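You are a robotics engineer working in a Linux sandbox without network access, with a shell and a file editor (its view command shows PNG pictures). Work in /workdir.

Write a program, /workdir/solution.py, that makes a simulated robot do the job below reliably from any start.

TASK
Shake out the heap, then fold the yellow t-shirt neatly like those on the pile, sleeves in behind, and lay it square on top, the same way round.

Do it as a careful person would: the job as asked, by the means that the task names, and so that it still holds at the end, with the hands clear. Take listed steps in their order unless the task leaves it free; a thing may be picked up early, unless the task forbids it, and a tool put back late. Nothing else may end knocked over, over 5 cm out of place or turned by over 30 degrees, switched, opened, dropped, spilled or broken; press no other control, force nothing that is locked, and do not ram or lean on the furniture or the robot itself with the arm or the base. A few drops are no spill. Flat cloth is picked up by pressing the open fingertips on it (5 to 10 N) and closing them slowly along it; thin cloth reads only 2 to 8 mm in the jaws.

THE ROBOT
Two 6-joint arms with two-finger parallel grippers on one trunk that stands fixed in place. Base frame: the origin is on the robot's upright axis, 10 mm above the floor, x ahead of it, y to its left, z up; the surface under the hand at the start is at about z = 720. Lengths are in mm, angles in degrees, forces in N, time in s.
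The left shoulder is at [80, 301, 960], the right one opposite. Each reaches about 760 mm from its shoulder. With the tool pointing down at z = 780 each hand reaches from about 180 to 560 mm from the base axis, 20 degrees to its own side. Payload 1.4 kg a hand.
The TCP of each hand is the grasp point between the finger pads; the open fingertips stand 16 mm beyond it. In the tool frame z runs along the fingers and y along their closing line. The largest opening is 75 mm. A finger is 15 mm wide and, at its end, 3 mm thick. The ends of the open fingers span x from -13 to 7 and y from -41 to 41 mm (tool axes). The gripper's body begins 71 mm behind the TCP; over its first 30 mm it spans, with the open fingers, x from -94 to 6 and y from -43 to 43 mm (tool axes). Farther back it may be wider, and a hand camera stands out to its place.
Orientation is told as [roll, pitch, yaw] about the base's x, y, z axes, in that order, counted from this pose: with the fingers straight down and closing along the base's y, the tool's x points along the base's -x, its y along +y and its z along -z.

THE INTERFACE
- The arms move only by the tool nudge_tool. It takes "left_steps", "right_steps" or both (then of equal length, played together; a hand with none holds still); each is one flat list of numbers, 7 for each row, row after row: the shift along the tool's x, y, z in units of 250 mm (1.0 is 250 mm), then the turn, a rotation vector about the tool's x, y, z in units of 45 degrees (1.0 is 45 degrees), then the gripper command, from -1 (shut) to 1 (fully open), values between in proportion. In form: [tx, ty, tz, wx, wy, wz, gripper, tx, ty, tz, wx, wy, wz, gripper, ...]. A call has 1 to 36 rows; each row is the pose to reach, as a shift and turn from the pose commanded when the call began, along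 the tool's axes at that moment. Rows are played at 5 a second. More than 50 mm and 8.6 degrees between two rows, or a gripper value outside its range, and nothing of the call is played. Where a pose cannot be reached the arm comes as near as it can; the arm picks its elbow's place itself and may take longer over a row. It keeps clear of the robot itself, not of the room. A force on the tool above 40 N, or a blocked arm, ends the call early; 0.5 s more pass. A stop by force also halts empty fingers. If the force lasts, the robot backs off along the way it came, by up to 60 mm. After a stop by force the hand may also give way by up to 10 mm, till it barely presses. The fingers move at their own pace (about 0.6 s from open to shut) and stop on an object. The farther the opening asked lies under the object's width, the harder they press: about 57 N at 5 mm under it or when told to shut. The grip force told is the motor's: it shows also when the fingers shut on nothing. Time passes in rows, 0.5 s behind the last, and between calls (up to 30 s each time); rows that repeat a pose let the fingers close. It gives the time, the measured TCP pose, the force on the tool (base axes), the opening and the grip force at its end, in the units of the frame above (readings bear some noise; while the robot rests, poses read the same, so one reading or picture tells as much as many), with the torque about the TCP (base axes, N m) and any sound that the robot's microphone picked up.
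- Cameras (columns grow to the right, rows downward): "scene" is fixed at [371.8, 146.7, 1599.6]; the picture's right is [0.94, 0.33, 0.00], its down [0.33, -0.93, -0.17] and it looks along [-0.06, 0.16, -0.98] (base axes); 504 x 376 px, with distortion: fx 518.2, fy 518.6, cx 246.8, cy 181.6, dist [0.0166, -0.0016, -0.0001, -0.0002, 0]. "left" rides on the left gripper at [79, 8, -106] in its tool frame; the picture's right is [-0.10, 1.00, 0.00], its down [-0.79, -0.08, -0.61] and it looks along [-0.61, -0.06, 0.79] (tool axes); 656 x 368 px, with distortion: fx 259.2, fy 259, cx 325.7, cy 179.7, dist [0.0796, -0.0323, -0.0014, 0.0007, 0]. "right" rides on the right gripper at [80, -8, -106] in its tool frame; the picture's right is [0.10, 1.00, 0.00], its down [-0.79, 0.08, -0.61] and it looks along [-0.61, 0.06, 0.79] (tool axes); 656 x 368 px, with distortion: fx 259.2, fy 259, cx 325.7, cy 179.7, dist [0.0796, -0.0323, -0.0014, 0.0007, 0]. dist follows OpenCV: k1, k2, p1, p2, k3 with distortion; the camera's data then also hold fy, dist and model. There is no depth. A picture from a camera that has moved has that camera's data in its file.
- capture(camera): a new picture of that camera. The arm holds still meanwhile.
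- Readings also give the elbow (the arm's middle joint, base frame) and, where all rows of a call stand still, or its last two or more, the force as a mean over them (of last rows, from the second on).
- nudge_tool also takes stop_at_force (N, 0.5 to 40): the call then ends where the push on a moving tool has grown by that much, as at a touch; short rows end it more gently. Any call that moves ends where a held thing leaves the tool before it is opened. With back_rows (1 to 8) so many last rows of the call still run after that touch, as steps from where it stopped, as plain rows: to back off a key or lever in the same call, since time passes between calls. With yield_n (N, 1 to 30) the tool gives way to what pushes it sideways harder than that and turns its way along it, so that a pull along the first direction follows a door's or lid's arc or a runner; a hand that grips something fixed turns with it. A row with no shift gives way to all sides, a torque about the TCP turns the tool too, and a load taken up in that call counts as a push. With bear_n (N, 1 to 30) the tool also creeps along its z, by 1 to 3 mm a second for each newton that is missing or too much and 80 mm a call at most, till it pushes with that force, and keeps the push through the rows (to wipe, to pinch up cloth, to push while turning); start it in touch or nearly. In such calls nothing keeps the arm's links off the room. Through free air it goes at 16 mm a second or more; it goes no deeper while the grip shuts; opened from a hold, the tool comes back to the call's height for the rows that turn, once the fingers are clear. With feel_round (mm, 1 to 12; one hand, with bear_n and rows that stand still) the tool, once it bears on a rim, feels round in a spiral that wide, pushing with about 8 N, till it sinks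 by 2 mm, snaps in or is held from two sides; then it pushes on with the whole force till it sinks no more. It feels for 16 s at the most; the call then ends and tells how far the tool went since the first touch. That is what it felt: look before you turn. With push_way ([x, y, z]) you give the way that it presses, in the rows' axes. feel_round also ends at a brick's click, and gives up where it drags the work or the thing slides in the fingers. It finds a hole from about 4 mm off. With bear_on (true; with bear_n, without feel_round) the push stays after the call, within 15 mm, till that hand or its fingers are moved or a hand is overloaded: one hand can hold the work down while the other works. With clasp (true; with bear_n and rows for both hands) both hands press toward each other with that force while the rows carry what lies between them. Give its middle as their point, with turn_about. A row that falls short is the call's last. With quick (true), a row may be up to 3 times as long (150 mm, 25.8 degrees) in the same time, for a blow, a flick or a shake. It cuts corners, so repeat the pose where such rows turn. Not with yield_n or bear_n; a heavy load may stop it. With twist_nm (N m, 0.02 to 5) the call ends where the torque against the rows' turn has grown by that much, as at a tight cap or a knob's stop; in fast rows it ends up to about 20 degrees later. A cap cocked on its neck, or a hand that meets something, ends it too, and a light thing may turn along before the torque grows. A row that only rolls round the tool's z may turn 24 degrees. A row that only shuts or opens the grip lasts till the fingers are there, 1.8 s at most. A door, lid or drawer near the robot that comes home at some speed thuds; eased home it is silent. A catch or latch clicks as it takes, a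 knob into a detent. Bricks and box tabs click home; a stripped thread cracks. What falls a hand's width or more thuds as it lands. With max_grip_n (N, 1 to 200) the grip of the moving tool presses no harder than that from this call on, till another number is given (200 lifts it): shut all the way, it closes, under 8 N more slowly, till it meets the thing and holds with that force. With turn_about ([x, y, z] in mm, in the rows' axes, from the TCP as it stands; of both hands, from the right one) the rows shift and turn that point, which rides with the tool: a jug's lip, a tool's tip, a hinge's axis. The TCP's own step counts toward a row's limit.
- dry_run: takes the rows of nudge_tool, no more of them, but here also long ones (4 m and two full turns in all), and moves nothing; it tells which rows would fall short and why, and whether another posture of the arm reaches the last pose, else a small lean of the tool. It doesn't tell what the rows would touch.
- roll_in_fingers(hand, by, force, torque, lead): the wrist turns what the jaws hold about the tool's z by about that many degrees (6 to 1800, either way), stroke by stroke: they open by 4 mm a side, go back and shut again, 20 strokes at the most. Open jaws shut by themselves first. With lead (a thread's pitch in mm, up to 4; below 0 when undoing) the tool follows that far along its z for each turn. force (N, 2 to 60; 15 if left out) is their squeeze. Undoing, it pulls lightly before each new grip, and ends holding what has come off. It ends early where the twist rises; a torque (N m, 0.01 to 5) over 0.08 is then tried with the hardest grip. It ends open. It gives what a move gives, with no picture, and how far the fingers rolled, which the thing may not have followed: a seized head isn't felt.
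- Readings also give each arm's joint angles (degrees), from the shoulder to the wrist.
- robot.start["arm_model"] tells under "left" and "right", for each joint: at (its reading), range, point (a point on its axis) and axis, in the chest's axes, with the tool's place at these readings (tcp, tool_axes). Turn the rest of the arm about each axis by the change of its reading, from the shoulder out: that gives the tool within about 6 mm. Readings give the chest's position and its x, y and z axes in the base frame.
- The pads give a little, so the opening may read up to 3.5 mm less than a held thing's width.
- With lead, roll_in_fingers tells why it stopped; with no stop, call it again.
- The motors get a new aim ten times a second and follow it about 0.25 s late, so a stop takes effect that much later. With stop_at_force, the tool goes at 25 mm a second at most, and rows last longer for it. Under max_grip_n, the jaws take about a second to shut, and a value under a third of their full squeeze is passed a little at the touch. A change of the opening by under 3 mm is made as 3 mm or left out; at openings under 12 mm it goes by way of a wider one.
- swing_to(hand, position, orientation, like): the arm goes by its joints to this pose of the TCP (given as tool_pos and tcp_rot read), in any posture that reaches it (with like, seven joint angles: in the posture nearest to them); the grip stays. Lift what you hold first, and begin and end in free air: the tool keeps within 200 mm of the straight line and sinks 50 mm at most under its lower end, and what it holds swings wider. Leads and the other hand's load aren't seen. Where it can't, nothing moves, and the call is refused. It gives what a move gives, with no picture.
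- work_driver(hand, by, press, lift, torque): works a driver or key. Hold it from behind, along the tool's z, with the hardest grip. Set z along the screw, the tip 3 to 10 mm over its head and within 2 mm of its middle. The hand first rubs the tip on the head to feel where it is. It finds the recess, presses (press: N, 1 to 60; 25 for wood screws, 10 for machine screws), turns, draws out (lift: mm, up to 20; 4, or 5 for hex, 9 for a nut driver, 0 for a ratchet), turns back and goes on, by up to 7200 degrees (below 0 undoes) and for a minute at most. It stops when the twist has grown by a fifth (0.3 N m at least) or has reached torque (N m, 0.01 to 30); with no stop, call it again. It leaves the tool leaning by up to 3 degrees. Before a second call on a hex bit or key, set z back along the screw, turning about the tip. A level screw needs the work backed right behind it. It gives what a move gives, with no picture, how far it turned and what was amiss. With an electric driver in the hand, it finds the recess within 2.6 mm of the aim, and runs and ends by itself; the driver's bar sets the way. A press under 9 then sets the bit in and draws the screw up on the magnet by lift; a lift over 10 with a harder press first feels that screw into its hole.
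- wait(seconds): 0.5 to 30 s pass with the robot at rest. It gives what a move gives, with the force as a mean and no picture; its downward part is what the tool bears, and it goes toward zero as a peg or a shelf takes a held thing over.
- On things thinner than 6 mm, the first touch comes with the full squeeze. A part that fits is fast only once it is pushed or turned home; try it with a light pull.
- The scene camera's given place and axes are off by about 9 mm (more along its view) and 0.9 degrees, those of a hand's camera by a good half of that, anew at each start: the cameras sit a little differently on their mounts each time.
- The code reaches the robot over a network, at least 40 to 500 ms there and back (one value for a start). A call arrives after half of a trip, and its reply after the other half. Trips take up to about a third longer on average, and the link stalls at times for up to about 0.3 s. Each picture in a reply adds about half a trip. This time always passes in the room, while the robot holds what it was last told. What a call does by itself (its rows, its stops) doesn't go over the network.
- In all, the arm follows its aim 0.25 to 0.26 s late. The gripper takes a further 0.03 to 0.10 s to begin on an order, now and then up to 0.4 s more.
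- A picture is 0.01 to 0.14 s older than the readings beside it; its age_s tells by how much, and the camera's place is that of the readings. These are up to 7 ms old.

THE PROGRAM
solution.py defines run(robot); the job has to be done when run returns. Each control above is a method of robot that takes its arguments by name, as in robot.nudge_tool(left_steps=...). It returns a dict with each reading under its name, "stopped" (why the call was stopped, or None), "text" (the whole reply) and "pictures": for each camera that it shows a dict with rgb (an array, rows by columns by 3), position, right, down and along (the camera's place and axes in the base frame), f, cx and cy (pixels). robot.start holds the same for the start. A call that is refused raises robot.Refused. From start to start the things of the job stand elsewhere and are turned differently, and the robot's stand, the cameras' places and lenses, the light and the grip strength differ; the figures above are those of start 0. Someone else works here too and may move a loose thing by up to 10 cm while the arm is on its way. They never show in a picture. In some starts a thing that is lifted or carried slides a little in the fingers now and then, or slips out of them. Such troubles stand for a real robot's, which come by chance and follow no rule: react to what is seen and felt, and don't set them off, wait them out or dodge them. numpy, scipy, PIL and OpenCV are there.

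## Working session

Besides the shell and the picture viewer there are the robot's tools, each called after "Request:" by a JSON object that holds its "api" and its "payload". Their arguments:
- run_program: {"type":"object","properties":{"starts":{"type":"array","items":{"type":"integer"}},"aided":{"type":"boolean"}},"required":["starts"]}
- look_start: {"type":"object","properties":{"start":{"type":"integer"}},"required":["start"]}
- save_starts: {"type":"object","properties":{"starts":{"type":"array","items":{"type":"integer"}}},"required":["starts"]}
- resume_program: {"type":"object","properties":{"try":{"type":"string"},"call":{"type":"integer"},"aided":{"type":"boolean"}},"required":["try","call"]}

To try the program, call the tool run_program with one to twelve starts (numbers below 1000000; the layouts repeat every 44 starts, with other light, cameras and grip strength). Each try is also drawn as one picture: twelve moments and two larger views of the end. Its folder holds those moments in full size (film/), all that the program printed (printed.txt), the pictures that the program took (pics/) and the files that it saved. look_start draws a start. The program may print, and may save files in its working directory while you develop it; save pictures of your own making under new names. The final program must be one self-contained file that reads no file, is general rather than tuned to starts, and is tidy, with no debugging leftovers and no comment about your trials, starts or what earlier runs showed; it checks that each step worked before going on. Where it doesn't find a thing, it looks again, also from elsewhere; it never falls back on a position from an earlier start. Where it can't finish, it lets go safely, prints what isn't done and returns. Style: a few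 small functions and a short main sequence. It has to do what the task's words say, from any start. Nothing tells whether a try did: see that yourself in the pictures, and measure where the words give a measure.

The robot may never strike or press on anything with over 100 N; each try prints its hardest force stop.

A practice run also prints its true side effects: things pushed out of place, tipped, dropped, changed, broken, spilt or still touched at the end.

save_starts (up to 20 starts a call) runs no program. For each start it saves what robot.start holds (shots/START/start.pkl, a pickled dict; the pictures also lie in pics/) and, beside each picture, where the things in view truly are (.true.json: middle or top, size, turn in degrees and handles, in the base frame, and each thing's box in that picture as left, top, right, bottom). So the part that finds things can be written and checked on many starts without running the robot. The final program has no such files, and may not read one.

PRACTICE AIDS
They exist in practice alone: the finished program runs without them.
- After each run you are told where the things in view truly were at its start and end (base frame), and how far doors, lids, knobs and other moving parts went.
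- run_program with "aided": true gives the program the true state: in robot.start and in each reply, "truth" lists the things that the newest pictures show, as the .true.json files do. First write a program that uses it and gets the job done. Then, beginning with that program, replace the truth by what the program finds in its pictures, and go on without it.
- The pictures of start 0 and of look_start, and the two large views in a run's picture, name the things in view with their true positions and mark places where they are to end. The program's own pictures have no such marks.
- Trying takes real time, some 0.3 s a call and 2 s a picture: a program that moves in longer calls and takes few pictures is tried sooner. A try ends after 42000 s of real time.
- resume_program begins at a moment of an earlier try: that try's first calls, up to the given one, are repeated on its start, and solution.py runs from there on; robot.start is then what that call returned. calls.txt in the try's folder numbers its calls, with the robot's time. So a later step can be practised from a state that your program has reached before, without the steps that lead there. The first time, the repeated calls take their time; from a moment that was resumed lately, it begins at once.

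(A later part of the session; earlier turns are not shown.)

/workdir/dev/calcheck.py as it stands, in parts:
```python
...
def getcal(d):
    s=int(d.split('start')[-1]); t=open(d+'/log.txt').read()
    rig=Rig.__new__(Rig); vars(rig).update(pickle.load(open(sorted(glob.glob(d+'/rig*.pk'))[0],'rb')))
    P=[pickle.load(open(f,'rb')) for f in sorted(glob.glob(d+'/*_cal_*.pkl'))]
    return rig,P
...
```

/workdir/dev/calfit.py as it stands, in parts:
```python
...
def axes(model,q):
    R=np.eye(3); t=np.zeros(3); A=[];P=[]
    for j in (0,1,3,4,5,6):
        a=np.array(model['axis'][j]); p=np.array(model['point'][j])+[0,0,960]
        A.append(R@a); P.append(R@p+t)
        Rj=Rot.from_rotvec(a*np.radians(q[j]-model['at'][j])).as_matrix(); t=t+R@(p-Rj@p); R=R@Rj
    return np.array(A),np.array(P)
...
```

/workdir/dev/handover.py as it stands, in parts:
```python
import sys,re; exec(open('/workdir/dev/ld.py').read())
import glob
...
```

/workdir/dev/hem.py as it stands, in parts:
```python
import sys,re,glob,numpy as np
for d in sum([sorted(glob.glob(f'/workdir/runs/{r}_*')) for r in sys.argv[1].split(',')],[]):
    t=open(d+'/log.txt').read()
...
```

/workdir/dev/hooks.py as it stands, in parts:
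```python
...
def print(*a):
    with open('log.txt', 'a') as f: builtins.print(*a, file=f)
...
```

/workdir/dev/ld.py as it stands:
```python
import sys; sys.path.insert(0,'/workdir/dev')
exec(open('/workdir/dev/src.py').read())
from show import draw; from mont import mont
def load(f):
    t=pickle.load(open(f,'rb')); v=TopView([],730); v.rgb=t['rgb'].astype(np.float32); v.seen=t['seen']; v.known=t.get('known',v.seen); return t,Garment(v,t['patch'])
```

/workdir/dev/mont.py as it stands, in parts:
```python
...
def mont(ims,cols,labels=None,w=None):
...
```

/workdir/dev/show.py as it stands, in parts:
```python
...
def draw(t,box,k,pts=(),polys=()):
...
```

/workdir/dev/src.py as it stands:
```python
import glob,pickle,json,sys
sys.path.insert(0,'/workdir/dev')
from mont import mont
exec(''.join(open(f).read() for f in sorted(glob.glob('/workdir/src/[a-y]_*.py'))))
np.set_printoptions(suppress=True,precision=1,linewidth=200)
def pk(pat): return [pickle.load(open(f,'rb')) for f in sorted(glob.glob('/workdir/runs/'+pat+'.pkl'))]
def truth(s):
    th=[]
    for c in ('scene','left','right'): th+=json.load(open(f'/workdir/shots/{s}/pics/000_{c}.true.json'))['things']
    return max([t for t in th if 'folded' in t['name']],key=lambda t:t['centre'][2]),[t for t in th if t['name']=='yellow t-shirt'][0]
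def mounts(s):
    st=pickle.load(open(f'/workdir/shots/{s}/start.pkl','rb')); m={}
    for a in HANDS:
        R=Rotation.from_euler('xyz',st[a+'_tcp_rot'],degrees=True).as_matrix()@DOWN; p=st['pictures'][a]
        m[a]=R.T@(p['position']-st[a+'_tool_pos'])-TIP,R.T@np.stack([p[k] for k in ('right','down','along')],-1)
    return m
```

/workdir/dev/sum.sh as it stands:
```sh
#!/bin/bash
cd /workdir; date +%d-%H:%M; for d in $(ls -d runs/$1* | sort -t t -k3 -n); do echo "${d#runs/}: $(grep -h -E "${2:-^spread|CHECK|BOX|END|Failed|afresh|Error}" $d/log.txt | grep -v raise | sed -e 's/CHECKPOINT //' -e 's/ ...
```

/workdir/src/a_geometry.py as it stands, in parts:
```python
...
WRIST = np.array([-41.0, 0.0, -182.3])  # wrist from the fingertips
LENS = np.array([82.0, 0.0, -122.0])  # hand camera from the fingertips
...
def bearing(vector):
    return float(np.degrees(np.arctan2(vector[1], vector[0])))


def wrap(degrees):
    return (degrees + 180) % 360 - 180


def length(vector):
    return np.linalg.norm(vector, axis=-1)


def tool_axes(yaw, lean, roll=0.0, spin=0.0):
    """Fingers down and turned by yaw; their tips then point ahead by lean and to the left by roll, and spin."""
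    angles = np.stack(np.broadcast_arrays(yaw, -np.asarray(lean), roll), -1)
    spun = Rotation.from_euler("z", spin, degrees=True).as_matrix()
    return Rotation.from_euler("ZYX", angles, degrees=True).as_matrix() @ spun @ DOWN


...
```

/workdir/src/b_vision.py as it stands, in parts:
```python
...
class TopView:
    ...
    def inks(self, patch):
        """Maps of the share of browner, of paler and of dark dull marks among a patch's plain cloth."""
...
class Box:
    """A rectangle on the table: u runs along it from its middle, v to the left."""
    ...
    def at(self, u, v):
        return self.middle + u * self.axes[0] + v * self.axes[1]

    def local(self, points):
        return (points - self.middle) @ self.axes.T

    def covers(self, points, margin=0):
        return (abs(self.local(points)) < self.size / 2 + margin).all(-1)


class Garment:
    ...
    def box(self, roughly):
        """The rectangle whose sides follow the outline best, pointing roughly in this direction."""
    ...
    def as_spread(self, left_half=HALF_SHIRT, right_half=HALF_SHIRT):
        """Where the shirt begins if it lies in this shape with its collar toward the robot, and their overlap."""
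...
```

Request:
{"api": "run_program", "payload": {"starts": [90,95,97,98,100,101,102,104,106,107,44,48], "aided": true}}

```text
start 90: the program ran to its end; ended at 359 s after 236 calls; force stops 0; side effects: none; picture: runs/096_start90/film.png
truly, at the start (base frame, mm): yellow t-shirt middle [433.0, 175.0, 772.0], its own corners (two of the hem, then the upper outer ends) [[429.0, 96.0, 741.0], [428.0, 168.0, 741.0], [536.0, 213.0, 741.0], [351.0, 129.0, 741.0]], the middle of its top edge [465.0, 256.0, 745.0], 20% lying open; folded yellow t-shirt middle [338.0, -150.0, 771.0], turned -115.0 degrees; folded yellow t-shirt middle [348.0, -148.0, 750.0], turned -118.0 degrees
truly, at the end (base frame, mm): yellow t-shirt middle [392.0, 399.0, 745.0], its own corners (two of the hem, then the upper outer ends) [[580.0, 244.0, 741.0], [588.0, 556.0, 747.0], [298.0, 583.0, 765.0], [303.0, 166.0, 759.0]], the middle of its top edge [400.0, 389.0, 749.0], 69% lying open; folded yellow t-shirt middle [338.0, -150.0, 771.0], turned -115.0 degrees; folded yellow t-shirt middle [348.0, -148.0, 750.0], turned -118.0 degrees; laundry basket middle [664.0, -180.0, 782.0], turned -96.0 degrees

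start 95: the program ran to its end; ended at 224 s after 194 calls; force stops 0; side effects: none; picture: runs/096_start95/film.png
truly, at the start (base frame, mm): yellow t-shirt middle [401.0, 321.0, 760.0], its own corners (two of the hem, then the upper outer ends) [[406.0, 242.0, 729.0], [397.0, 314.0, 729.0], [499.0, 371.0, 729.0], [324.0, 266.0, 729.0]], the middle of its top edge [423.0, 405.0, 733.0], 20% lying open; folded yellow t-shirt middle [319.0, -70.0, 759.0], turned -103.0 degrees; folded yellow t-shirt middle [329.0, -70.0, 738.0], turned -105.0 degrees
truly, at the end (base frame, mm): yellow t-shirt middle [433.0, 465.0, 732.0], its own corners (two of the hem, then the upper outer ends) [[652.0, 628.0, 730.0], [653.0, 310.0, 731.0], [346.0, 232.0, 732.0], [340.0, 679.0, 731.0]], the middle of its top edge [245.0, 453.0, 729.0], 94% lying open; folded yellow t-shirt middle [319.0, -70.0, 759.0], turned -103.0 degrees; folded yellow t-shirt middle [329.0, -70.0, 738.0], turned -105.0 degrees

start 97: the program ran to its end; ended at 260 s after 204 calls; force stops 0; side effects: none; picture: runs/096_start97/film.png
truly, at the start (base frame, mm): yellow t-shirt middle [476.0, 313.0, 772.0], its own corners (two of the hem, then the upper outer ends) [[478.0, 234.0, 741.0], [472.0, 306.0, 741.0], [576.0, 358.0, 741.0], [397.0, 261.0, 741.0]], the middle of its top edge [502.0, 396.0, 745.0], 20% lying open; folded yellow t-shirt middle [403.0, -84.0, 771.0], turned -103.0 degrees; folded yellow t-shirt middle [413.0, -87.0, 750.0], turned -106.0 degrees
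truly, at the end (base frame, mm): yellow t-shirt middle [436.0, 429.0, 745.0], its own corners (two of the hem, then the upper outer ends) [[632.0, 614.0, 742.0], [660.0, 293.0, 744.0], [399.0, 234.0, 760.0], [320.0, 630.0, 744.0]], the middle of its top edge [287.0, 417.0, 744.0], 85% lying open; folded yellow t-shirt middle [403.0, -84.0, 771.0], turned -103.0 degrees; folded yellow t-shirt middle [413.0, -87.0, 750.0], turned -106.0 degrees

start 98: the program ran to its end; ended at 228 s after 200 calls; force stops 0; side effects: none; picture: runs/096_start98/film.png
truly, at the start (base frame, mm): yellow t-shirt middle [459.0, 261.0, 754.0], its own corners (two of the hem, then the upper outer ends) [[460.0, 182.0, 724.0], [454.0, 254.0, 724.0], [559.0, 306.0, 723.0], [380.0, 210.0, 723.0]], the middle of its top edge [485.0, 344.0, 727.0], 20% lying open; folded yellow t-shirt middle [380.0, -83.0, 753.0], turned -59.0 degrees; folded yellow t-shirt middle [385.0, -78.0, 732.0], turned -62.0 degrees
truly, at the end (base frame, mm): yellow t-shirt middle [429.0, 463.0, 726.0], its own corners (two of the hem, then the upper outer ends) [[641.0, 637.0, 724.0], [653.0, 315.0, 728.0], [351.0, 236.0, 729.0], [334.0, 676.0, 725.0]], the middle of its top edge [248.0, 448.0, 724.0], 92% lying open; folded yellow t-shirt middle [380.0, -83.0, 753.0], turned -59.0 degrees; folded yellow t-shirt middle [385.0, -78.0, 732.0], turned -62.0 degrees

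start 100: the program ran to its end; ended at 220 s after 190 calls; force stops 0; side effects: none; picture: runs/096_start100/film.png
truly, at the start (base frame, mm): yellow t-shirt middle [444.0, 323.0, 769.0], its own corners (two of the hem, then the upper outer ends) [[447.0, 244.0, 738.0], [439.0, 316.0, 738.0], [542.0, 372.0, 738.0], [366.0, 270.0, 738.0]], the middle of its top edge [467.0, 407.0, 742.0], 20% lying open; folded yellow t-shirt middle [362.0, 49.0, 768.0], turned -116.0 degrees; folded yellow t-shirt middle [371.0, 53.0, 747.0], turned -119.0 degrees
truly, at the end (base frame, mm): yellow t-shirt middle [302.0, 343.0, 746.0], its own corners (two of the hem, then the upper outer ends) [[520.0, 372.0, 741.0], [399.0, 171.0, 748.0], [299.0, 172.0, 749.0], [278.0, 567.0, 749.0]], the middle of its top edge [215.0, 351.0, 745.0], 65% lying open; folded yellow t-shirt middle [362.0, 49.0, 768.0], turned -116.0 degrees; folded yellow t-shirt middle [371.0, 53.0, 747.0], turned -119.0 degrees

start 101: the program ran to its end; ended at 226 s after 195 calls; force stops 0; side effects: none; picture: runs/096_start101/film.png
truly, at the start (base frame, mm): yellow t-shirt middle [456.0, 337.0, 765.0], its own corners (two of the hem, then the upper outer ends) [[460.0, 258.0, 734.0], [451.0, 330.0, 734.0], [554.0, 386.0, 734.0], [379.0, 283.0, 734.0]], the middle of its top edge [479.0, 421.0, 738.0], 20% lying open; folded yellow t-shirt middle [386.0, 31.0, 764.0], turned -104.0 degrees; folded yellow t-shirt middle [396.0, 30.0, 743.0], turned -107.0 degrees
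truly, at the end (base frame, mm): yellow t-shirt middle [423.0, 448.0, 738.0], its own corners (two of the hem, then the upper outer ends) [[632.0, 622.0, 735.0], [646.0, 299.0, 735.0], [406.0, 301.0, 747.0], [351.0, 644.0, 741.0]], the middle of its top edge [236.0, 432.0, 735.0], 86% lying open; folded yellow t-shirt middle [386.0, 31.0, 764.0], turned -104.0 degrees; folded yellow t-shirt middle [396.0, 30.0, 743.0], turned -107.0 degrees

start 102: the program ran to its end; ended at 221 s after 179 calls; force stops 0; side effects: none; picture: runs/096_start102/film.png
truly, at the start (base frame, mm): yellow t-shirt middle [369.0, 302.0, 758.0], its own corners (two of the hem, then the upper outer ends) [[376.0, 223.0, 728.0], [365.0, 295.0, 728.0], [466.0, 354.0, 727.0], [294.0, 245.0, 727.0]], the middle of its top edge [389.0, 387.0, 731.0], 20% lying open; folded yellow t-shirt middle [344.0, -106.0, 758.0], turned -87.0 degrees; folded yellow t-shirt middle [354.0, -102.0, 736.0], turned -90.0 degrees; laundry basket middle [639.0, -44.0, 769.0], turned -92.0 degrees
truly, at the end (base frame, mm): yellow t-shirt middle [423.0, 429.0, 731.0], its own corners (two of the hem, then the upper outer ends) [[640.0, 598.0, 730.0], [637.0, 274.0, 730.0], [351.0, 206.0, 754.0], [330.0, 639.0, 729.0]], the middle of its top edge [237.0, 420.0, 728.0], 91% lying open; folded yellow t-shirt middle [344.0, -106.0, 758.0], turned -87.0 degrees; folded yellow t-shirt middle [354.0, -102.0, 736.0], turned -90.0 degrees; laundry basket middle [639.0, -44.0, 769.0], turned -92.0 degrees

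start 104: the program ran to its end; ended at 288 s after 191 calls; force stops 0; side effects: none; picture: runs/096_start104/film.png
truly, at the start (base frame, mm): yellow t-shirt middle [422.0, 298.0, 766.0], its own corners (two of the hem, then the upper outer ends) [[428.0, 219.0, 736.0], [418.0, 291.0, 736.0], [519.0, 350.0, 736.0], [346.0, 242.0, 736.0]], the middle of its top edge [442.0, 383.0, 740.0], 20% lying open; folded yellow t-shirt middle [425.0, -104.0, 766.0], turned -74.0 degrees; folded yellow t-shirt middle [435.0, -91.0, 745.0], turned -76.0 degrees
truly, at the end (base frame, mm): yellow t-shirt middle [431.0, 458.0, 739.0], its own corners (two of the hem, then the upper outer ends) [[646.0, 626.0, 736.0], [651.0, 308.0, 739.0], [390.0, 251.0, 760.0], [330.0, 676.0, 744.0]], the middle of its top edge [243.0, 441.0, 736.0], 92% lying open; folded yellow t-shirt middle [425.0, -104.0, 766.0], turned -74.0 degrees; folded yellow t-shirt middle [435.0, -91.0, 745.0], turned -76.0 degrees

start 106: the program ran to its end; ended at 249 s after 183 calls; force stops 0; side effects: none; picture: runs/096_start106/film.png
truly, at the start (base frame, mm): yellow t-shirt middle [384.0, 325.0, 761.0], its own corners (two of the hem, then the upper outer ends) [[394.0, 247.0, 730.0], [380.0, 318.0, 730.0], [478.0, 381.0, 730.0], [311.0, 265.0, 730.0]], the middle of its top edge [400.0, 410.0, 734.0], 20% lying open; folded yellow t-shirt middle [350.0, 23.0, 760.0], turned -109.0 degrees; folded yellow t-shirt middle [358.0, 28.0, 739.0], turned -112.0 degrees; laundry basket middle [659.0, -27.0, 771.0], turned -86.0 degrees
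truly, at the end (base frame, mm): yellow t-shirt middle [434.0, 473.0, 733.0], its own corners (two of the hem, then the upper outer ends) [[643.0, 649.0, 741.0], [664.0, 331.0, 732.0], [346.0, 226.0, 737.0], [324.0, 688.0, 736.0]], the middle of its top edge [247.0, 452.0, 731.0], 94% lying open; folded yellow t-shirt middle [350.0, 23.0, 760.0], turned -109.0 degrees; folded yellow t-shirt middle [358.0, 28.0, 739.0], turned -112.0 degrees; laundry basket middle [659.0, -27.0, 771.0], turned -86.0 degrees

start 107: the program ran to its end; ended at 210 s after 185 calls; force stops 0; side effects: none; picture: runs/096_start107/film.png
truly, at the start (base frame, mm): yellow t-shirt middle [468.0, 332.0, 752.0], its own corners (two of the hem, then the upper outer ends) [[472.0, 253.0, 722.0], [464.0, 325.0, 722.0], [567.0, 381.0, 722.0], [391.0, 278.0, 722.0]], the middle of its top edge [492.0, 416.0, 726.0], 20% lying open; folded yellow t-shirt middle [382.0, -12.0, 752.0], turned -74.0 degrees; folded yellow t-shirt middle [391.0, -1.0, 731.0], turned -76.0 degrees
truly, at the end (base frame, mm): yellow t-shirt middle [433.0, 459.0, 724.0], its own corners (two of the hem, then the upper outer ends) [[653.0, 630.0, 726.0], [656.0, 306.0, 725.0], [339.0, 214.0, 728.0], [326.0, 684.0, 724.0]], the middle of its top edge [242.0, 445.0, 722.0], 95% lying open; folded yellow t-shirt middle [382.0, -12.0, 752.0], turned -74.0 degrees; folded yellow t-shirt middle [391.0, -1.0, 731.0], turned -76.0 degrees

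start 44: the program ran to its end; ended at 231 s after 181 calls; force stops 0; side effects: none; picture: runs/096_start44/film.png
truly, at the start (base frame, mm): yellow t-shirt middle [441.0, 305.0, 769.0], its own corners (two of the hem, then the upper outer ends) [[438.0, 384.0, 739.0], [445.0, 312.0, 739.0], [341.0, 258.0, 739.0], [519.0, 358.0, 739.0]], the middle of its top edge [416.0, 222.0, 742.0], 20% lying open; folded yellow t-shirt middle [356.0, -78.0, 769.0], turned -105.0 degrees; folded yellow t-shirt middle [366.0, -78.0, 747.0], turned -108.0 degrees
truly, at the end (base frame, mm): yellow t-shirt middle [422.0, 447.0, 742.0], its own corners (two of the hem, then the upper outer ends) [[632.0, 619.0, 739.0], [647.0, 299.0, 739.0], [330.0, 208.0, 752.0], [314.0, 669.0, 751.0]], the middle of its top edge [241.0, 433.0, 739.0], 93% lying open; folded yellow t-shirt middle [356.0, -78.0, 769.0], turned -105.0 degrees; folded yellow t-shirt middle [366.0, -78.0, 747.0], turned -108.0 degrees

start 48: the program ran to its end; ended at 262 s after 202 calls; force stops 0; side effects: none; picture: runs/096_start48/film.png
truly, at the start (base frame, mm): yellow t-shirt middle [438.0, 285.0, 766.0], its own corners (two of the hem, then the upper outer ends) [[433.0, 364.0, 735.0], [442.0, 292.0, 735.0], [340.0, 235.0, 735.0], [514.0, 340.0, 735.0]], the middle of its top edge [416.0, 201.0, 739.0], 20% lying open; folded yellow t-shirt middle [342.0, -133.0, 765.0], turned -87.0 degrees; folded yellow t-shirt middle [353.0, -128.0, 744.0], turned -90.0 degrees
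truly, at the end (base frame, mm): yellow t-shirt middle [407.0, 392.0, 747.0], its own corners (two of the hem, then the upper outer ends) [[341.0, 178.0, 738.0], [439.0, 313.0, 751.0], [566.0, 477.0, 735.0], [425.0, 458.0, 765.0]], the middle of its top edge [325.0, 476.0, 735.0], 52% lying open; folded yellow t-shirt middle [341.0, -133.0, 765.0], turned -87.0 degrees; folded yellow t-shirt middle [351.0, -128.0, 744.0], turned -90.0 degrees
```

```bash
cd /workdir && W=60 dev/sum.sh 096 'VAR|Failed|afresh|again|Error|^spread|^laid|^span'; python3 dev/flaps.py 096 4; python3 - <<'E'
import pickle
for o in pickle.load(open('/workdir/runs/096_start90/dry.pk','rb'))[:4]: print([round(x) for x in o[:4]],o[4][:330])
E
```

```text
05-01:09
096_start44: twist (-55, 85);span 460;laid off [-22. 9.] 0 667.0;laid off [-8. 12.] 0 658.0;spread [235. 448.] 3 [417, 421];
096_start48: twist (-55, 85);starting afresh: the cloth slipped out;span 318;span 460;span 396;Failed the shirt could not be spread out;
096_start90: twist (-55, 0);span 460;span 460;laid off [ 9. -13.] -1 661.0;spread [228. 484.] -2 [399, 381];span 460;span 460;Failed the shirt could not be spread out;
096_start95: twist (0, 0);span 460;span 460;laid off [ 8. -18.] -1 673.0;laid off [ 2. -2.] -2 660.0;spread [224. 464.] 1 [428, 431];
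096_start97: twist (-55, 0);span 460;span 460;laid off [23. 13.] 0 642.0;laid off [15. 14.] 0 645.0;spread [236. 401.] 9 [408, 397];
096_start98: trying again: the pile is not to be seen;twist (0, 0);span 460;span 460;laid off [ 8. -12.] -1 665.0;spread [230. 458.] 2 [423, 417];
096_start100: twist (-55, 85);span 460;span 460;laid off [-10. -23.] 0 681.0;laid off [-6. 5.] 1 657.0;Failed the shirt could not be spread out;
096_start101: twist (0, 0);span 460;span 460;laid off [11. -1.] 2 654.0;spread [224. 443.] 3 [429, 407];
096_start102: twist (-55, 0);span 460;span 460;laid off [5. 9.] 0 650.0;spread [235. 438.] 3 [419, 421];
096_start104: twist (-55, 0);span 460;span 460;laid off [14. 2.] 2 659.0;spread [228. 454.] 3 [425, 424];
096_start106: twist (-55, 85);span 460;span 460;laid off [-8. -2.] 2 667.0;spread [224. 456.] 4 [433, 429];
096_start107: twist (0, 0);span 460;span 460;laid off [19. -9.] 0 662.0;spread [227. 460.] 2 [433, 430];
[-292, 126, -7, 11] every row is in reach
[-159, 124, -7, 19] right hand would fall short: row 25, 26, 27, 28, 29 (row 25: the arm would meet the robot's body; short by 6.0 mm and 0.0 degrees; no clear posture reaches the last pose from here; it does with the tool turned by [-14.0, 2.0, -5.0] degrees about the base axes)
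[-176, 192, 3, 17] right hand would fall short: row 20, 21, 22, 23, 24, 25, 26, 27, 28, 29 (row 20: the arm would meet the robot's body; short by 5.0 mm and 0.0 degrees; no clear posture reaches the last pose from here; it does with the tool turned by [-29.0, -1.0, -9.0] degrees about the base axes)
[-119, 136, -29, 3] right hand would fall short: row 28, 29 (row 28: the arm would meet the robot's body; short by 5.0 mm and 0.0 degrees; no clear posture reaches the last pose from here)
```

View /workdir/view/a.png

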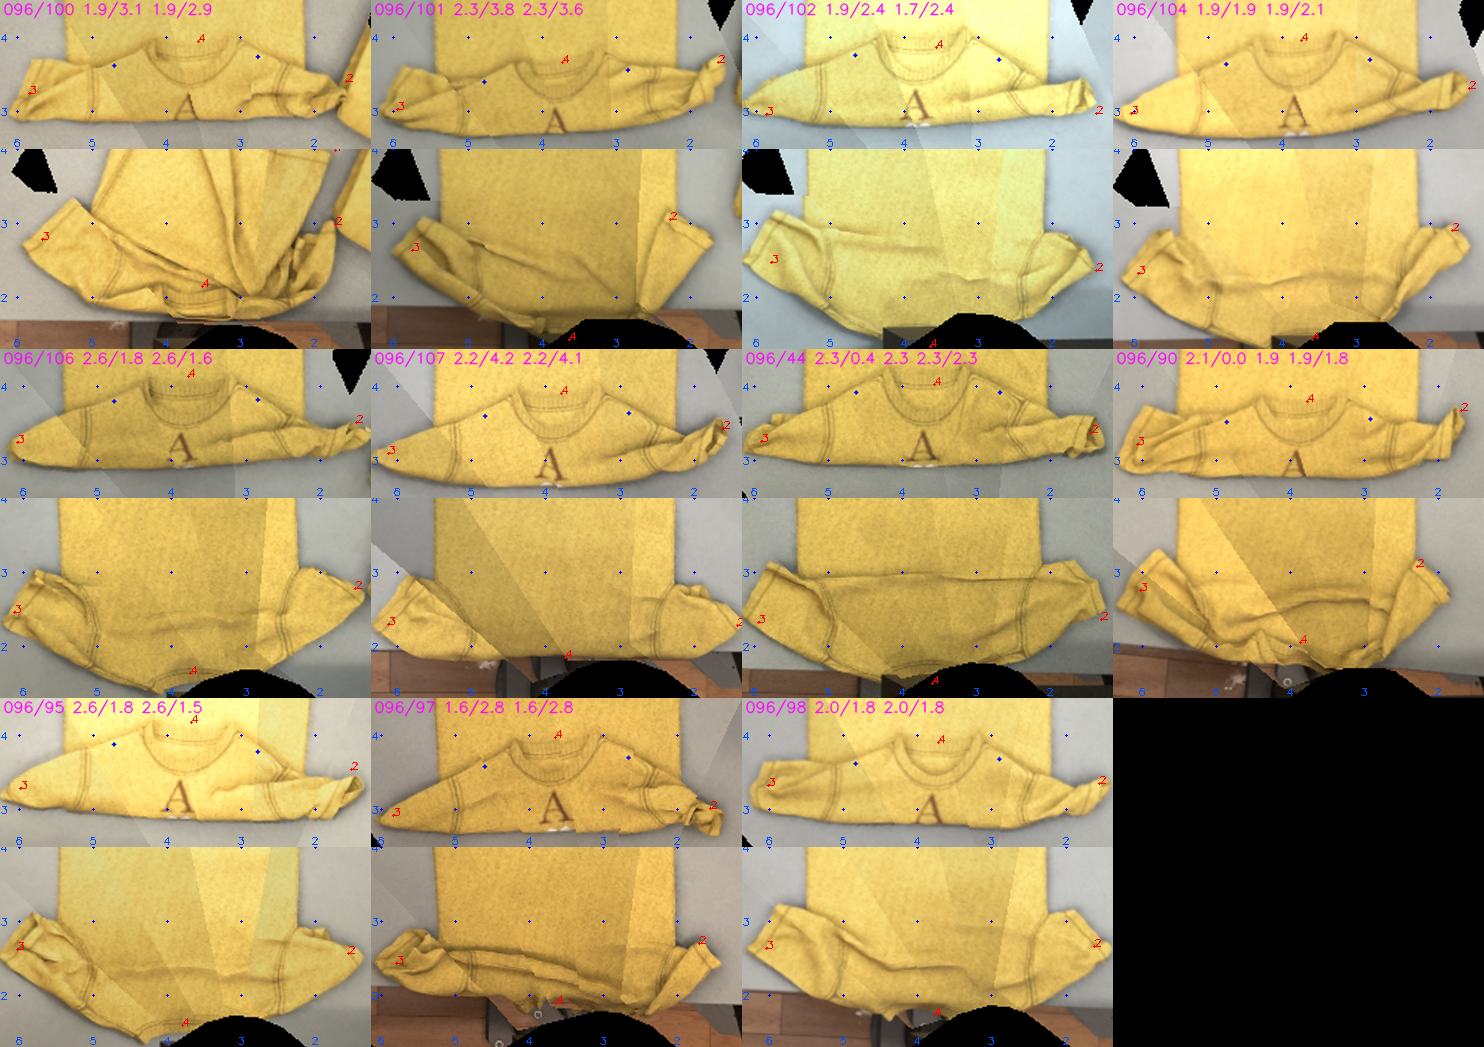

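```bash
cd /workdir && cat dev/seq.py; sed -n '/CHECKPOINT spread/,+9p' runs/096_start48/log.txt | head -8 | cut -c1-140; grep -B14 'not to be seen' runs/096_start98/log.txt | cut -c1-100; python3 - <<'E'
exec(open('dev/ld.py').read())
import glob,re
ims=[draw(load(f)[0],[130,750,60,760],3.2) for s in (48,90) for f in sorted(glob.glob(f'runs/096_start{s}/*_spread.top'))]
cv2.imwrite('view/a.png',mont(ims,6))
rows=[]
for f in glob.glob('runs/096*/dry.pk'):
    for y,h,yaw,lean,t in pickle.load(open(f,'rb')):
        m=re.search(r'\(row (\d+): ([^;]*); short by ([\d.]+)',t)
        if m and 'body' not in m[2]: print(round(y),round(h),round(yaw),round(lean),m[1],m[2]); continue
        x=330-5*(int(m[1])-1) if m else 185
        A=tool_axes(yaw,lean,40); tip=np.array([x,y,728+h])
        if m: rows.append([x,y,h,yaw,lean,*(tip+A@LENS),*(tip+A@WRIST)])
rows=np.array(rows); rows=rows[np.argsort(rows[:,7])]
np.set_printoptions(linewidth=200,suppress=True); print(len(rows)); print(rows[::4].round().astype(int))
E
```

```text
# seq.py run tags starts ncols k [box]: one row per start
import sys,glob,pickle,cv2,numpy as np; sys.path.insert(0,'/workdir/dev')
from show import draw; from mont import mont
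run,tags,starts,n,k=sys.argv[1:6]; n=int(n); box=[float(v) for v in sys.argv[6:10]] or (180,720,100,740)
ims=[];lab=[]
for s in starts.split(','):
    fs=sorted(sum([glob.glob(f'/workdir/runs/{run}_start{s}/*_{t}.top') for t in tags.split(',')],[])); fs=fs[:n] if n>0 else fs[n:]
    for f in fs:
        t=pickle.load(open(f,'rb')); b=box
        if len(box)<4:
            i,j=np.nonzero(t['patch']); c=t['low']+t['cell']*np.array([i.min()+i.max(),j.min()+j.max()])/2; b=[c[0]-box[0],c[0]+box[0],c[1]-box[-1],c[1]+box[-1]]
        ims.append(draw(t,b,float(k))); lab.append(f'{s} '+f.split('/')[-1][:3])
    for _ in range(abs(n)-len(fs)): ims.append(np.zeros((8,8,3),np.uint8)); lab.append('')
W=max(i.shape[1] for i in ims)
cv2.imwrite('/workdir/view/a.png',mont(ims,abs(n)*max(1,1400//(W*abs(n))),lab))
CHECKPOINT spread 89
VAR twist (-55, 85)
[90 t=94 w=69] L [513 345  40] l19 e[-1  1 -9] g27.7 R [318 219  29] l25 e[ -4 -12 -21] g28.1 
[91 t=98 w=106] L [511 343   9] l20 e[-3 -1 -7] g1.6 R [325 230  16] l26 e[ 3 -2 -1] g3.8 
[92 t=102 w=147] L [421 403 435] l59 e[ 1  1 -4] g0.7 R [420 181 431] l68 e[ 0  2 -8] g3.6 
starting afresh: the cloth slipped out
[93 t=104 w=162] L [230 640 220] l10 e[ 0  0 -2] g75.1 
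[94 t=107 w=192] R [350 257  82] l41 e[2 2 6] g3.6 
[3 t=3 w=2] L [229 635 224] l10 e[-1 -5  2] g75.1 
[4 t=4 w=2] R [274 -15 254] l1 e[-1  5  4] g75.1 
patch 28204 [344. -94.] 0.31958246
patch 18828 [424. 292.] 0.0024642977
[6 t=6 w=4] R [ 279 -200  248] l-5 e[ 4  0 -3] g75.1 
patch 22352 [ 348. -114.] 0.021742558
patch 19836 [ 120. -480.] 0.0
[8 t=7 w=6] R [ 276 -122  249] l-5 e[ 1 -2 -2] g75.1 
patch 27844 [344. -98.] 0.32813063
patch 13408 [ 120. -480.] 0.0
[10 t=9 w=7] R [274  67 254] l11 e[-1  7  2] g75.1 
patch 30592 [346. -92.] 0.31166682
patch 10484 [ 120. -480.] 0.0
trying again: the pile is not to be seen
-299 231 7 14 29 joint 4 at its end (1 is at the shoulder)
-288 218 26 6 1 joint 4 at its end (1 is at the shoulder)
-310 216 30 15 1 joint 4 at its end (1 is at the shoulder)
162
[[ 280 -185   94    8   28  175 -278  866  267 -305  965]
 [ 255 -308  101  -14   27  124 -357  876  202 -416  972]
 [ 190 -221  100   28   23  127 -342  882  229 -332  973]
 [ 225 -178  116    9   29  121 -273  885  211 -298  986]
 [ 265 -280  107  -29   23  129 -295  888  193 -374  980]
 [ 245 -234   97  -13   16  126 -287  893  220 -349  971]
 [ 205 -125  116   10   24  108 -222  896  207 -243  988]
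 [ 190 -181   96   29   12  141 -299  898  256 -279  969]
 [ 235 -184  121   -5   24  116 -252  902  207 -299  994]
 [ 195  -95  132  -23   27   58 -123  906  125 -193 1003]
 [ 200 -140  124  -20   20   71 -175  911  151 -246  997]
 [ 220 -153  128    7   21  120 -243  915  223 -270 1002]
 [ 210 -157  119   -4   14  102 -227  918  208 -274  992]
 [ 195 -128  123  -19   14   73 -169  922  163 -241  997]
 [ 260 -223  134  -12   19  138 -278  924  230 -337 1008]
 [ 210 -161  138  -13   19   87 -212  927  176 -273 1011]
 [ 220 -224  125    7   10  133 -314  931  250 -338  998]
 [ 265 -256  136  -13   15  146 -308  933  240 -370 1010]
 [ 220 -259  134    0   13  119 -337  936  229 -376 1008]
 [ 275 -256  150  -27   18  144 -277  942  218 -359 1024]
 [ 195 -138  145   -1   12   93 -213  947  203 -255 1018]
 [ 190 -140  147   -7   12   82 -206  950  188 -258 1020]
 [ 195 -140  146   20    9  131 -247  953  251 -245 1018]
 [ 265 -260  172   -9   21  143 -319  958  234 -373 1045]
 [ 215 -225  146    8    6  137 -316  959  259 -337 1017]
 [ 195 -253  194   11   30   95 -353  963  184 -375 1064]
 [ 270 -235  171  -25   15  143 -262  968  223 -342 1044]
 [ 250 -200  196    5   25  144 -288  974  239 -318 1068]
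 [ 220 -165  168    3    7  132 -248  979  250 -281 1039]
 [ 225 -290  188  -11   16  107 -348  983  203 -405 1062]
 [ 255 -242  215   -1   29  136 -318  984  220 -359 1085]
 [ 275 -238  207  -18   24  143 -277  987  220 -343 1079]
 [ 205 -256  219    6   29   97 -347  989  186 -376 1089]
 [ 265 -308  213  -26   23  130 -330  995  199 -406 1086]
 [ 225 -167  213    8   22  126 -260  997  227 -285 1086]
 [ 250 -201  227  -11   26  122 -256 1002  202 -311 1098]
 [ 205 -171  215   17   18  125 -276 1007  234 -284 1089]
 [ 255 -283  214  -29   14  128 -303 1013  204 -389 1088]
 [ 200 -186  206   14    8  127 -285 1015  249 -295 1078]
 [ 245 -252  214  -28    9  124 -276 1022  206 -364 1087]
 [ 195 -223  220  -28    5   79 -250 1035  166 -340 1091]]
```

View /workdir/view/a.png

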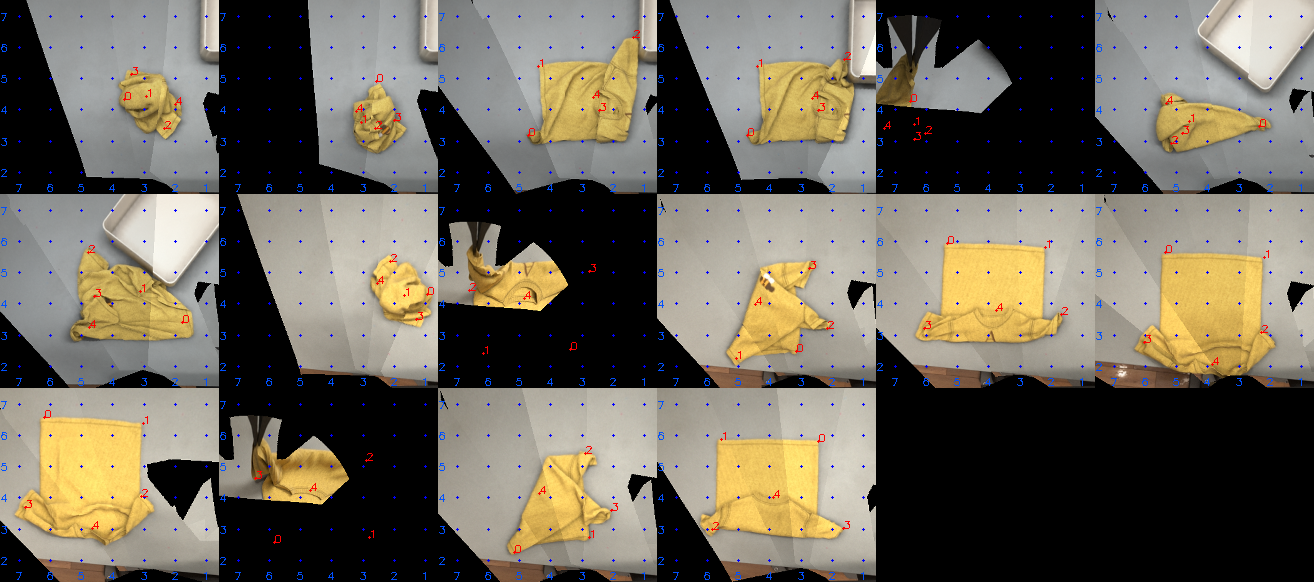

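```bash
cd /workdir
python3 - <<'E'
exec(open('dev/ld.py').read())
import glob,re
ims=[];lab=[]
for d in sorted(glob.glob('runs/09[56]_*')):
    L=open(d+'/log.txt').read()
    m=re.search(r'CHECKPOINT spread (\d+)\nspread [^\n]*\[(\d+), (\d+)\]',L)
    if m:
        t,g=load(f'{d}/{int(m[1]):03d}_spread.top'); p,o=g.as_spread()
        ink=sum(k.max() for k in g.view.inks(g.patch&Box(p.at(170,0),p.direction,(220,160)).covers(g.view.xy))[1:])
        ims.append(draw(t,[200,480,190,710],2)); lab.append(f"{d[5:].replace('_start','/')} {o:.2f} {m[2]} {m[3]} {ink:.2f}")
cv2.imwrite('view/a.png',mont(ims,5,lab))
E
```

```text
(no output)
```

View /workdir/view/a.png

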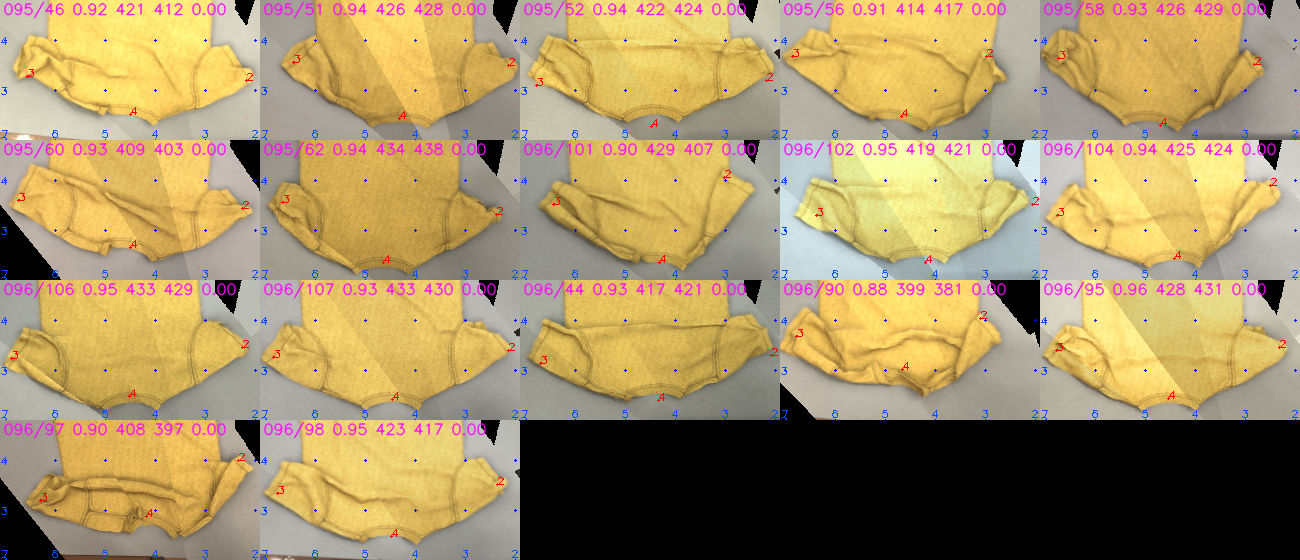

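```bash
cd /workdir && cat > dev/neat.py <<'E'
# neat.py runs tag ncols : packets with their measures
import sys,re,glob; exec(open('/workdir/dev/ld.py').read())
ims=[];lab=[]
for d in sum([sorted(glob.glob(f'/workdir/runs/{r}_*')) for r in sys.argv[1].split(',')],[]):
    fs=sorted(glob.glob(f'{d}/*_{sys.argv[2]}.top'),key=lambda f:int(f.split('/')[-1].split('_')[0]))
    if not fs: continue
    pb=pickle.load(open(sorted(glob.glob(d+'/rig*.pk'))[-1],'rb'))['pb']; pile=Box(*pb)
    t,g=load(fs[-1]); b=g.box(pile.direction if sys.argv[2] in('end','lay') else 0)
    out=(abs(b.local(g.outline))-b.size/2).max(0); m=b.local(g.mark); al,ac=b.local(g.points).T
    neck=al[abs(ac-m[1])<12].max()-m[0]; tips=[al[(s*(ac-m[1])>30)].max()-m[0] for s in (1,-1)]
    inner=g.points[(g.depth>14)&(length(g.points-b.at(m[0]+10,m[1]))>58)&(al<m[0]+55)]
    sh=np.percentile((g.view.shade if hasattr(g.view,'shade') else g.shade)(inner),97)
    k=1.45; uu,vv=np.meshgrid(np.arange(135,-135,-k),np.arange(125,-125,-k),indexing='ij'); f=pile if sys.argv[2] in('end','lay') else b
    P=(f.middle+uu[...,None]*f.axes[0]+vv[...,None]*f.axes[1]-g.view.low)/2
    im=cv2.remap(t['rgb'],P[...,::-1].astype(np.float32),None,cv2.INTER_CUBIC)[...,::-1].copy()
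    im=cv2.copyMakeBorder(im,0,26,0,0,0)
    cv2.putText(im,'sz %d %d out %d %d f%.2f'%(*(b.size-pile.size),*out,g.area/b.size.prod()),(1,im.shape[0]-16),0,.36,(255,255,255))
    cv2.putText(im,'m %d %d n%d t%d %d s%.2f'%(*m,neck,*tips,sh),(1,im.shape[0]-4),0,.34,(255,255,255))
    ims.append(im); lab.append(d.split('/')[-1].replace('_start','/'))
cv2.imwrite('/workdir/view/a.png',mont(ims,int(sys.argv[3]),lab))
E
python3 dev/neat.py 093,094,095 across 8; cp view/a.png view/b.png; python3 dev/neat.py 093,094,095 end 8
```

```text
(no output)
```

View /workdir/view/b.png

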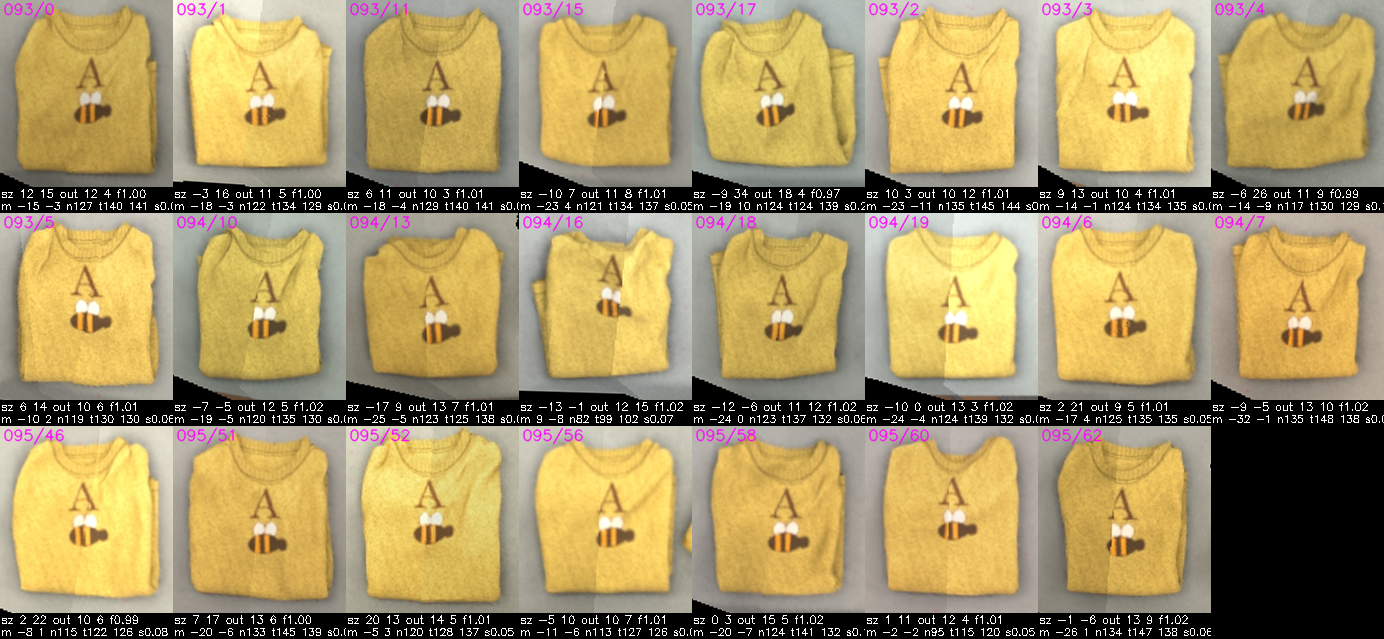

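View /workdir/view/a.png

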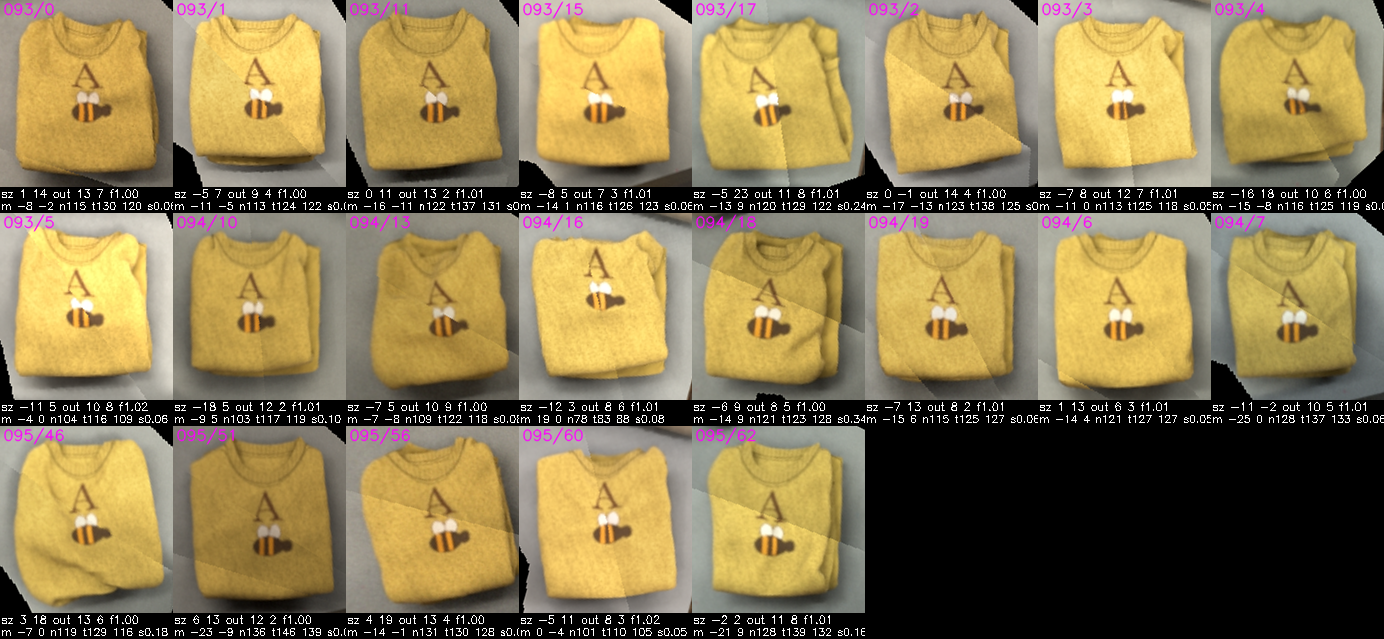

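```bash
cd /workdir && cat > /tmp/f.py <<'E'
exec(open('dev/ld.py').read())
import glob,re
ims=[];lab=[]
for d in sorted(glob.glob('runs/09[345]_*')):
    L=open(d+'/log.txt').read(); o=d[5:].replace('_start','/')
    for m in re.finditer(r'\[(\d+)\] survey (\w+)[^\n]*\npile',L):
        t,g=load(f'{d}/{int(m[1]):03d}_{m[2]}.top'); p=t['pile']; b=g.box(bearing(g.points.mean(0)-g.mark))
        tr=Box(p['centre'][:2],p['yaw']+90)
        o+=f' {wrap(b.direction-tr.direction):.0f}({b.size[0]:.0f},{b.size[1]:.0f})'
        if m[2]=='lay' and d[5:8]=='095' or abs(wrap(b.direction-tr.direction))>3.5:
            k=1.6; uu,vv=np.meshgrid(np.arange(135,-135,-k),np.arange(125,-125,-k),indexing='ij'); f=Box(b.middle,tr.direction)
            P=(f.middle+uu[...,None]*f.axes[0]+vv[...,None]*f.axes[1]-g.view.low)/2
            ims.append(cv2.remap(t['rgb'],P[...,::-1].astype(np.float32),None,cv2.INTER_CUBIC)[...,::-1].copy()); lab.append(o[:7]+m[2])
    print(o,*re.findall(r'END \[[^\]]*\] (\S+)',L),end=' | ')
cv2.imwrite('view/a.png',mont(ims[-16:],8,lab[-16:]))
E
python3 /tmp/f.py
```

```text
093/0 -1(214,181) -1(209,176) 0 | 093/1 -1(212,179) -1(210,177) 1 | 093/11 -0(216,179) -0(213,178) 5 | 093/12 -0(214,179) | 093/15 -1(216,179) -1(214,178) 1 | 093/17 -1(213,181) -1(211,180) 5 | 093/2 -1(213,180) -1(210,176) 6 | 093/3 -1(213,180) -1(208,180) 4 | 093/4 -0(216,181) -0(211,178) 4 | 093/5 0(214,180) 0(210,177) -1 | 094/10 -1(213,179) -1(206,177) -1 | 094/12 -0(216,180) | 094/13 0(216,181) -1(212,179) 4 | 094/14 -1(214,181) | 094/16 -0(211,181) -0(208,178) 2 | 094/18 0(215,182) 0(215,177) -3 | 094/19 -1(213,181) -1(213,180) -1 | 094/6 -1(214,179) -1(210,175) 3 | 094/7 -0(215,180) -0(213,177) 1 | 094/8 -0(214,180) | 094/9 -0(213,179) | 095/46 -0(214,181) -1(212,178) 9 | 095/51 -1(216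,181) -1(214,178) 4 | 095/52 -0(214,181) 0(208,178) | 095/53 0(212,178) | 095/54 -1(211,177) | 095/56 -0(215,179) -7(224,192) 1 | 095/57 0(215,180) | 095/58 -1(213,180) -1(211,178) | 095/60 -0(210,177) -0(206,175) 4 | 095/62 0(215,181) -0(213,177) 0 | 095/63 -1(214,182) | 
```

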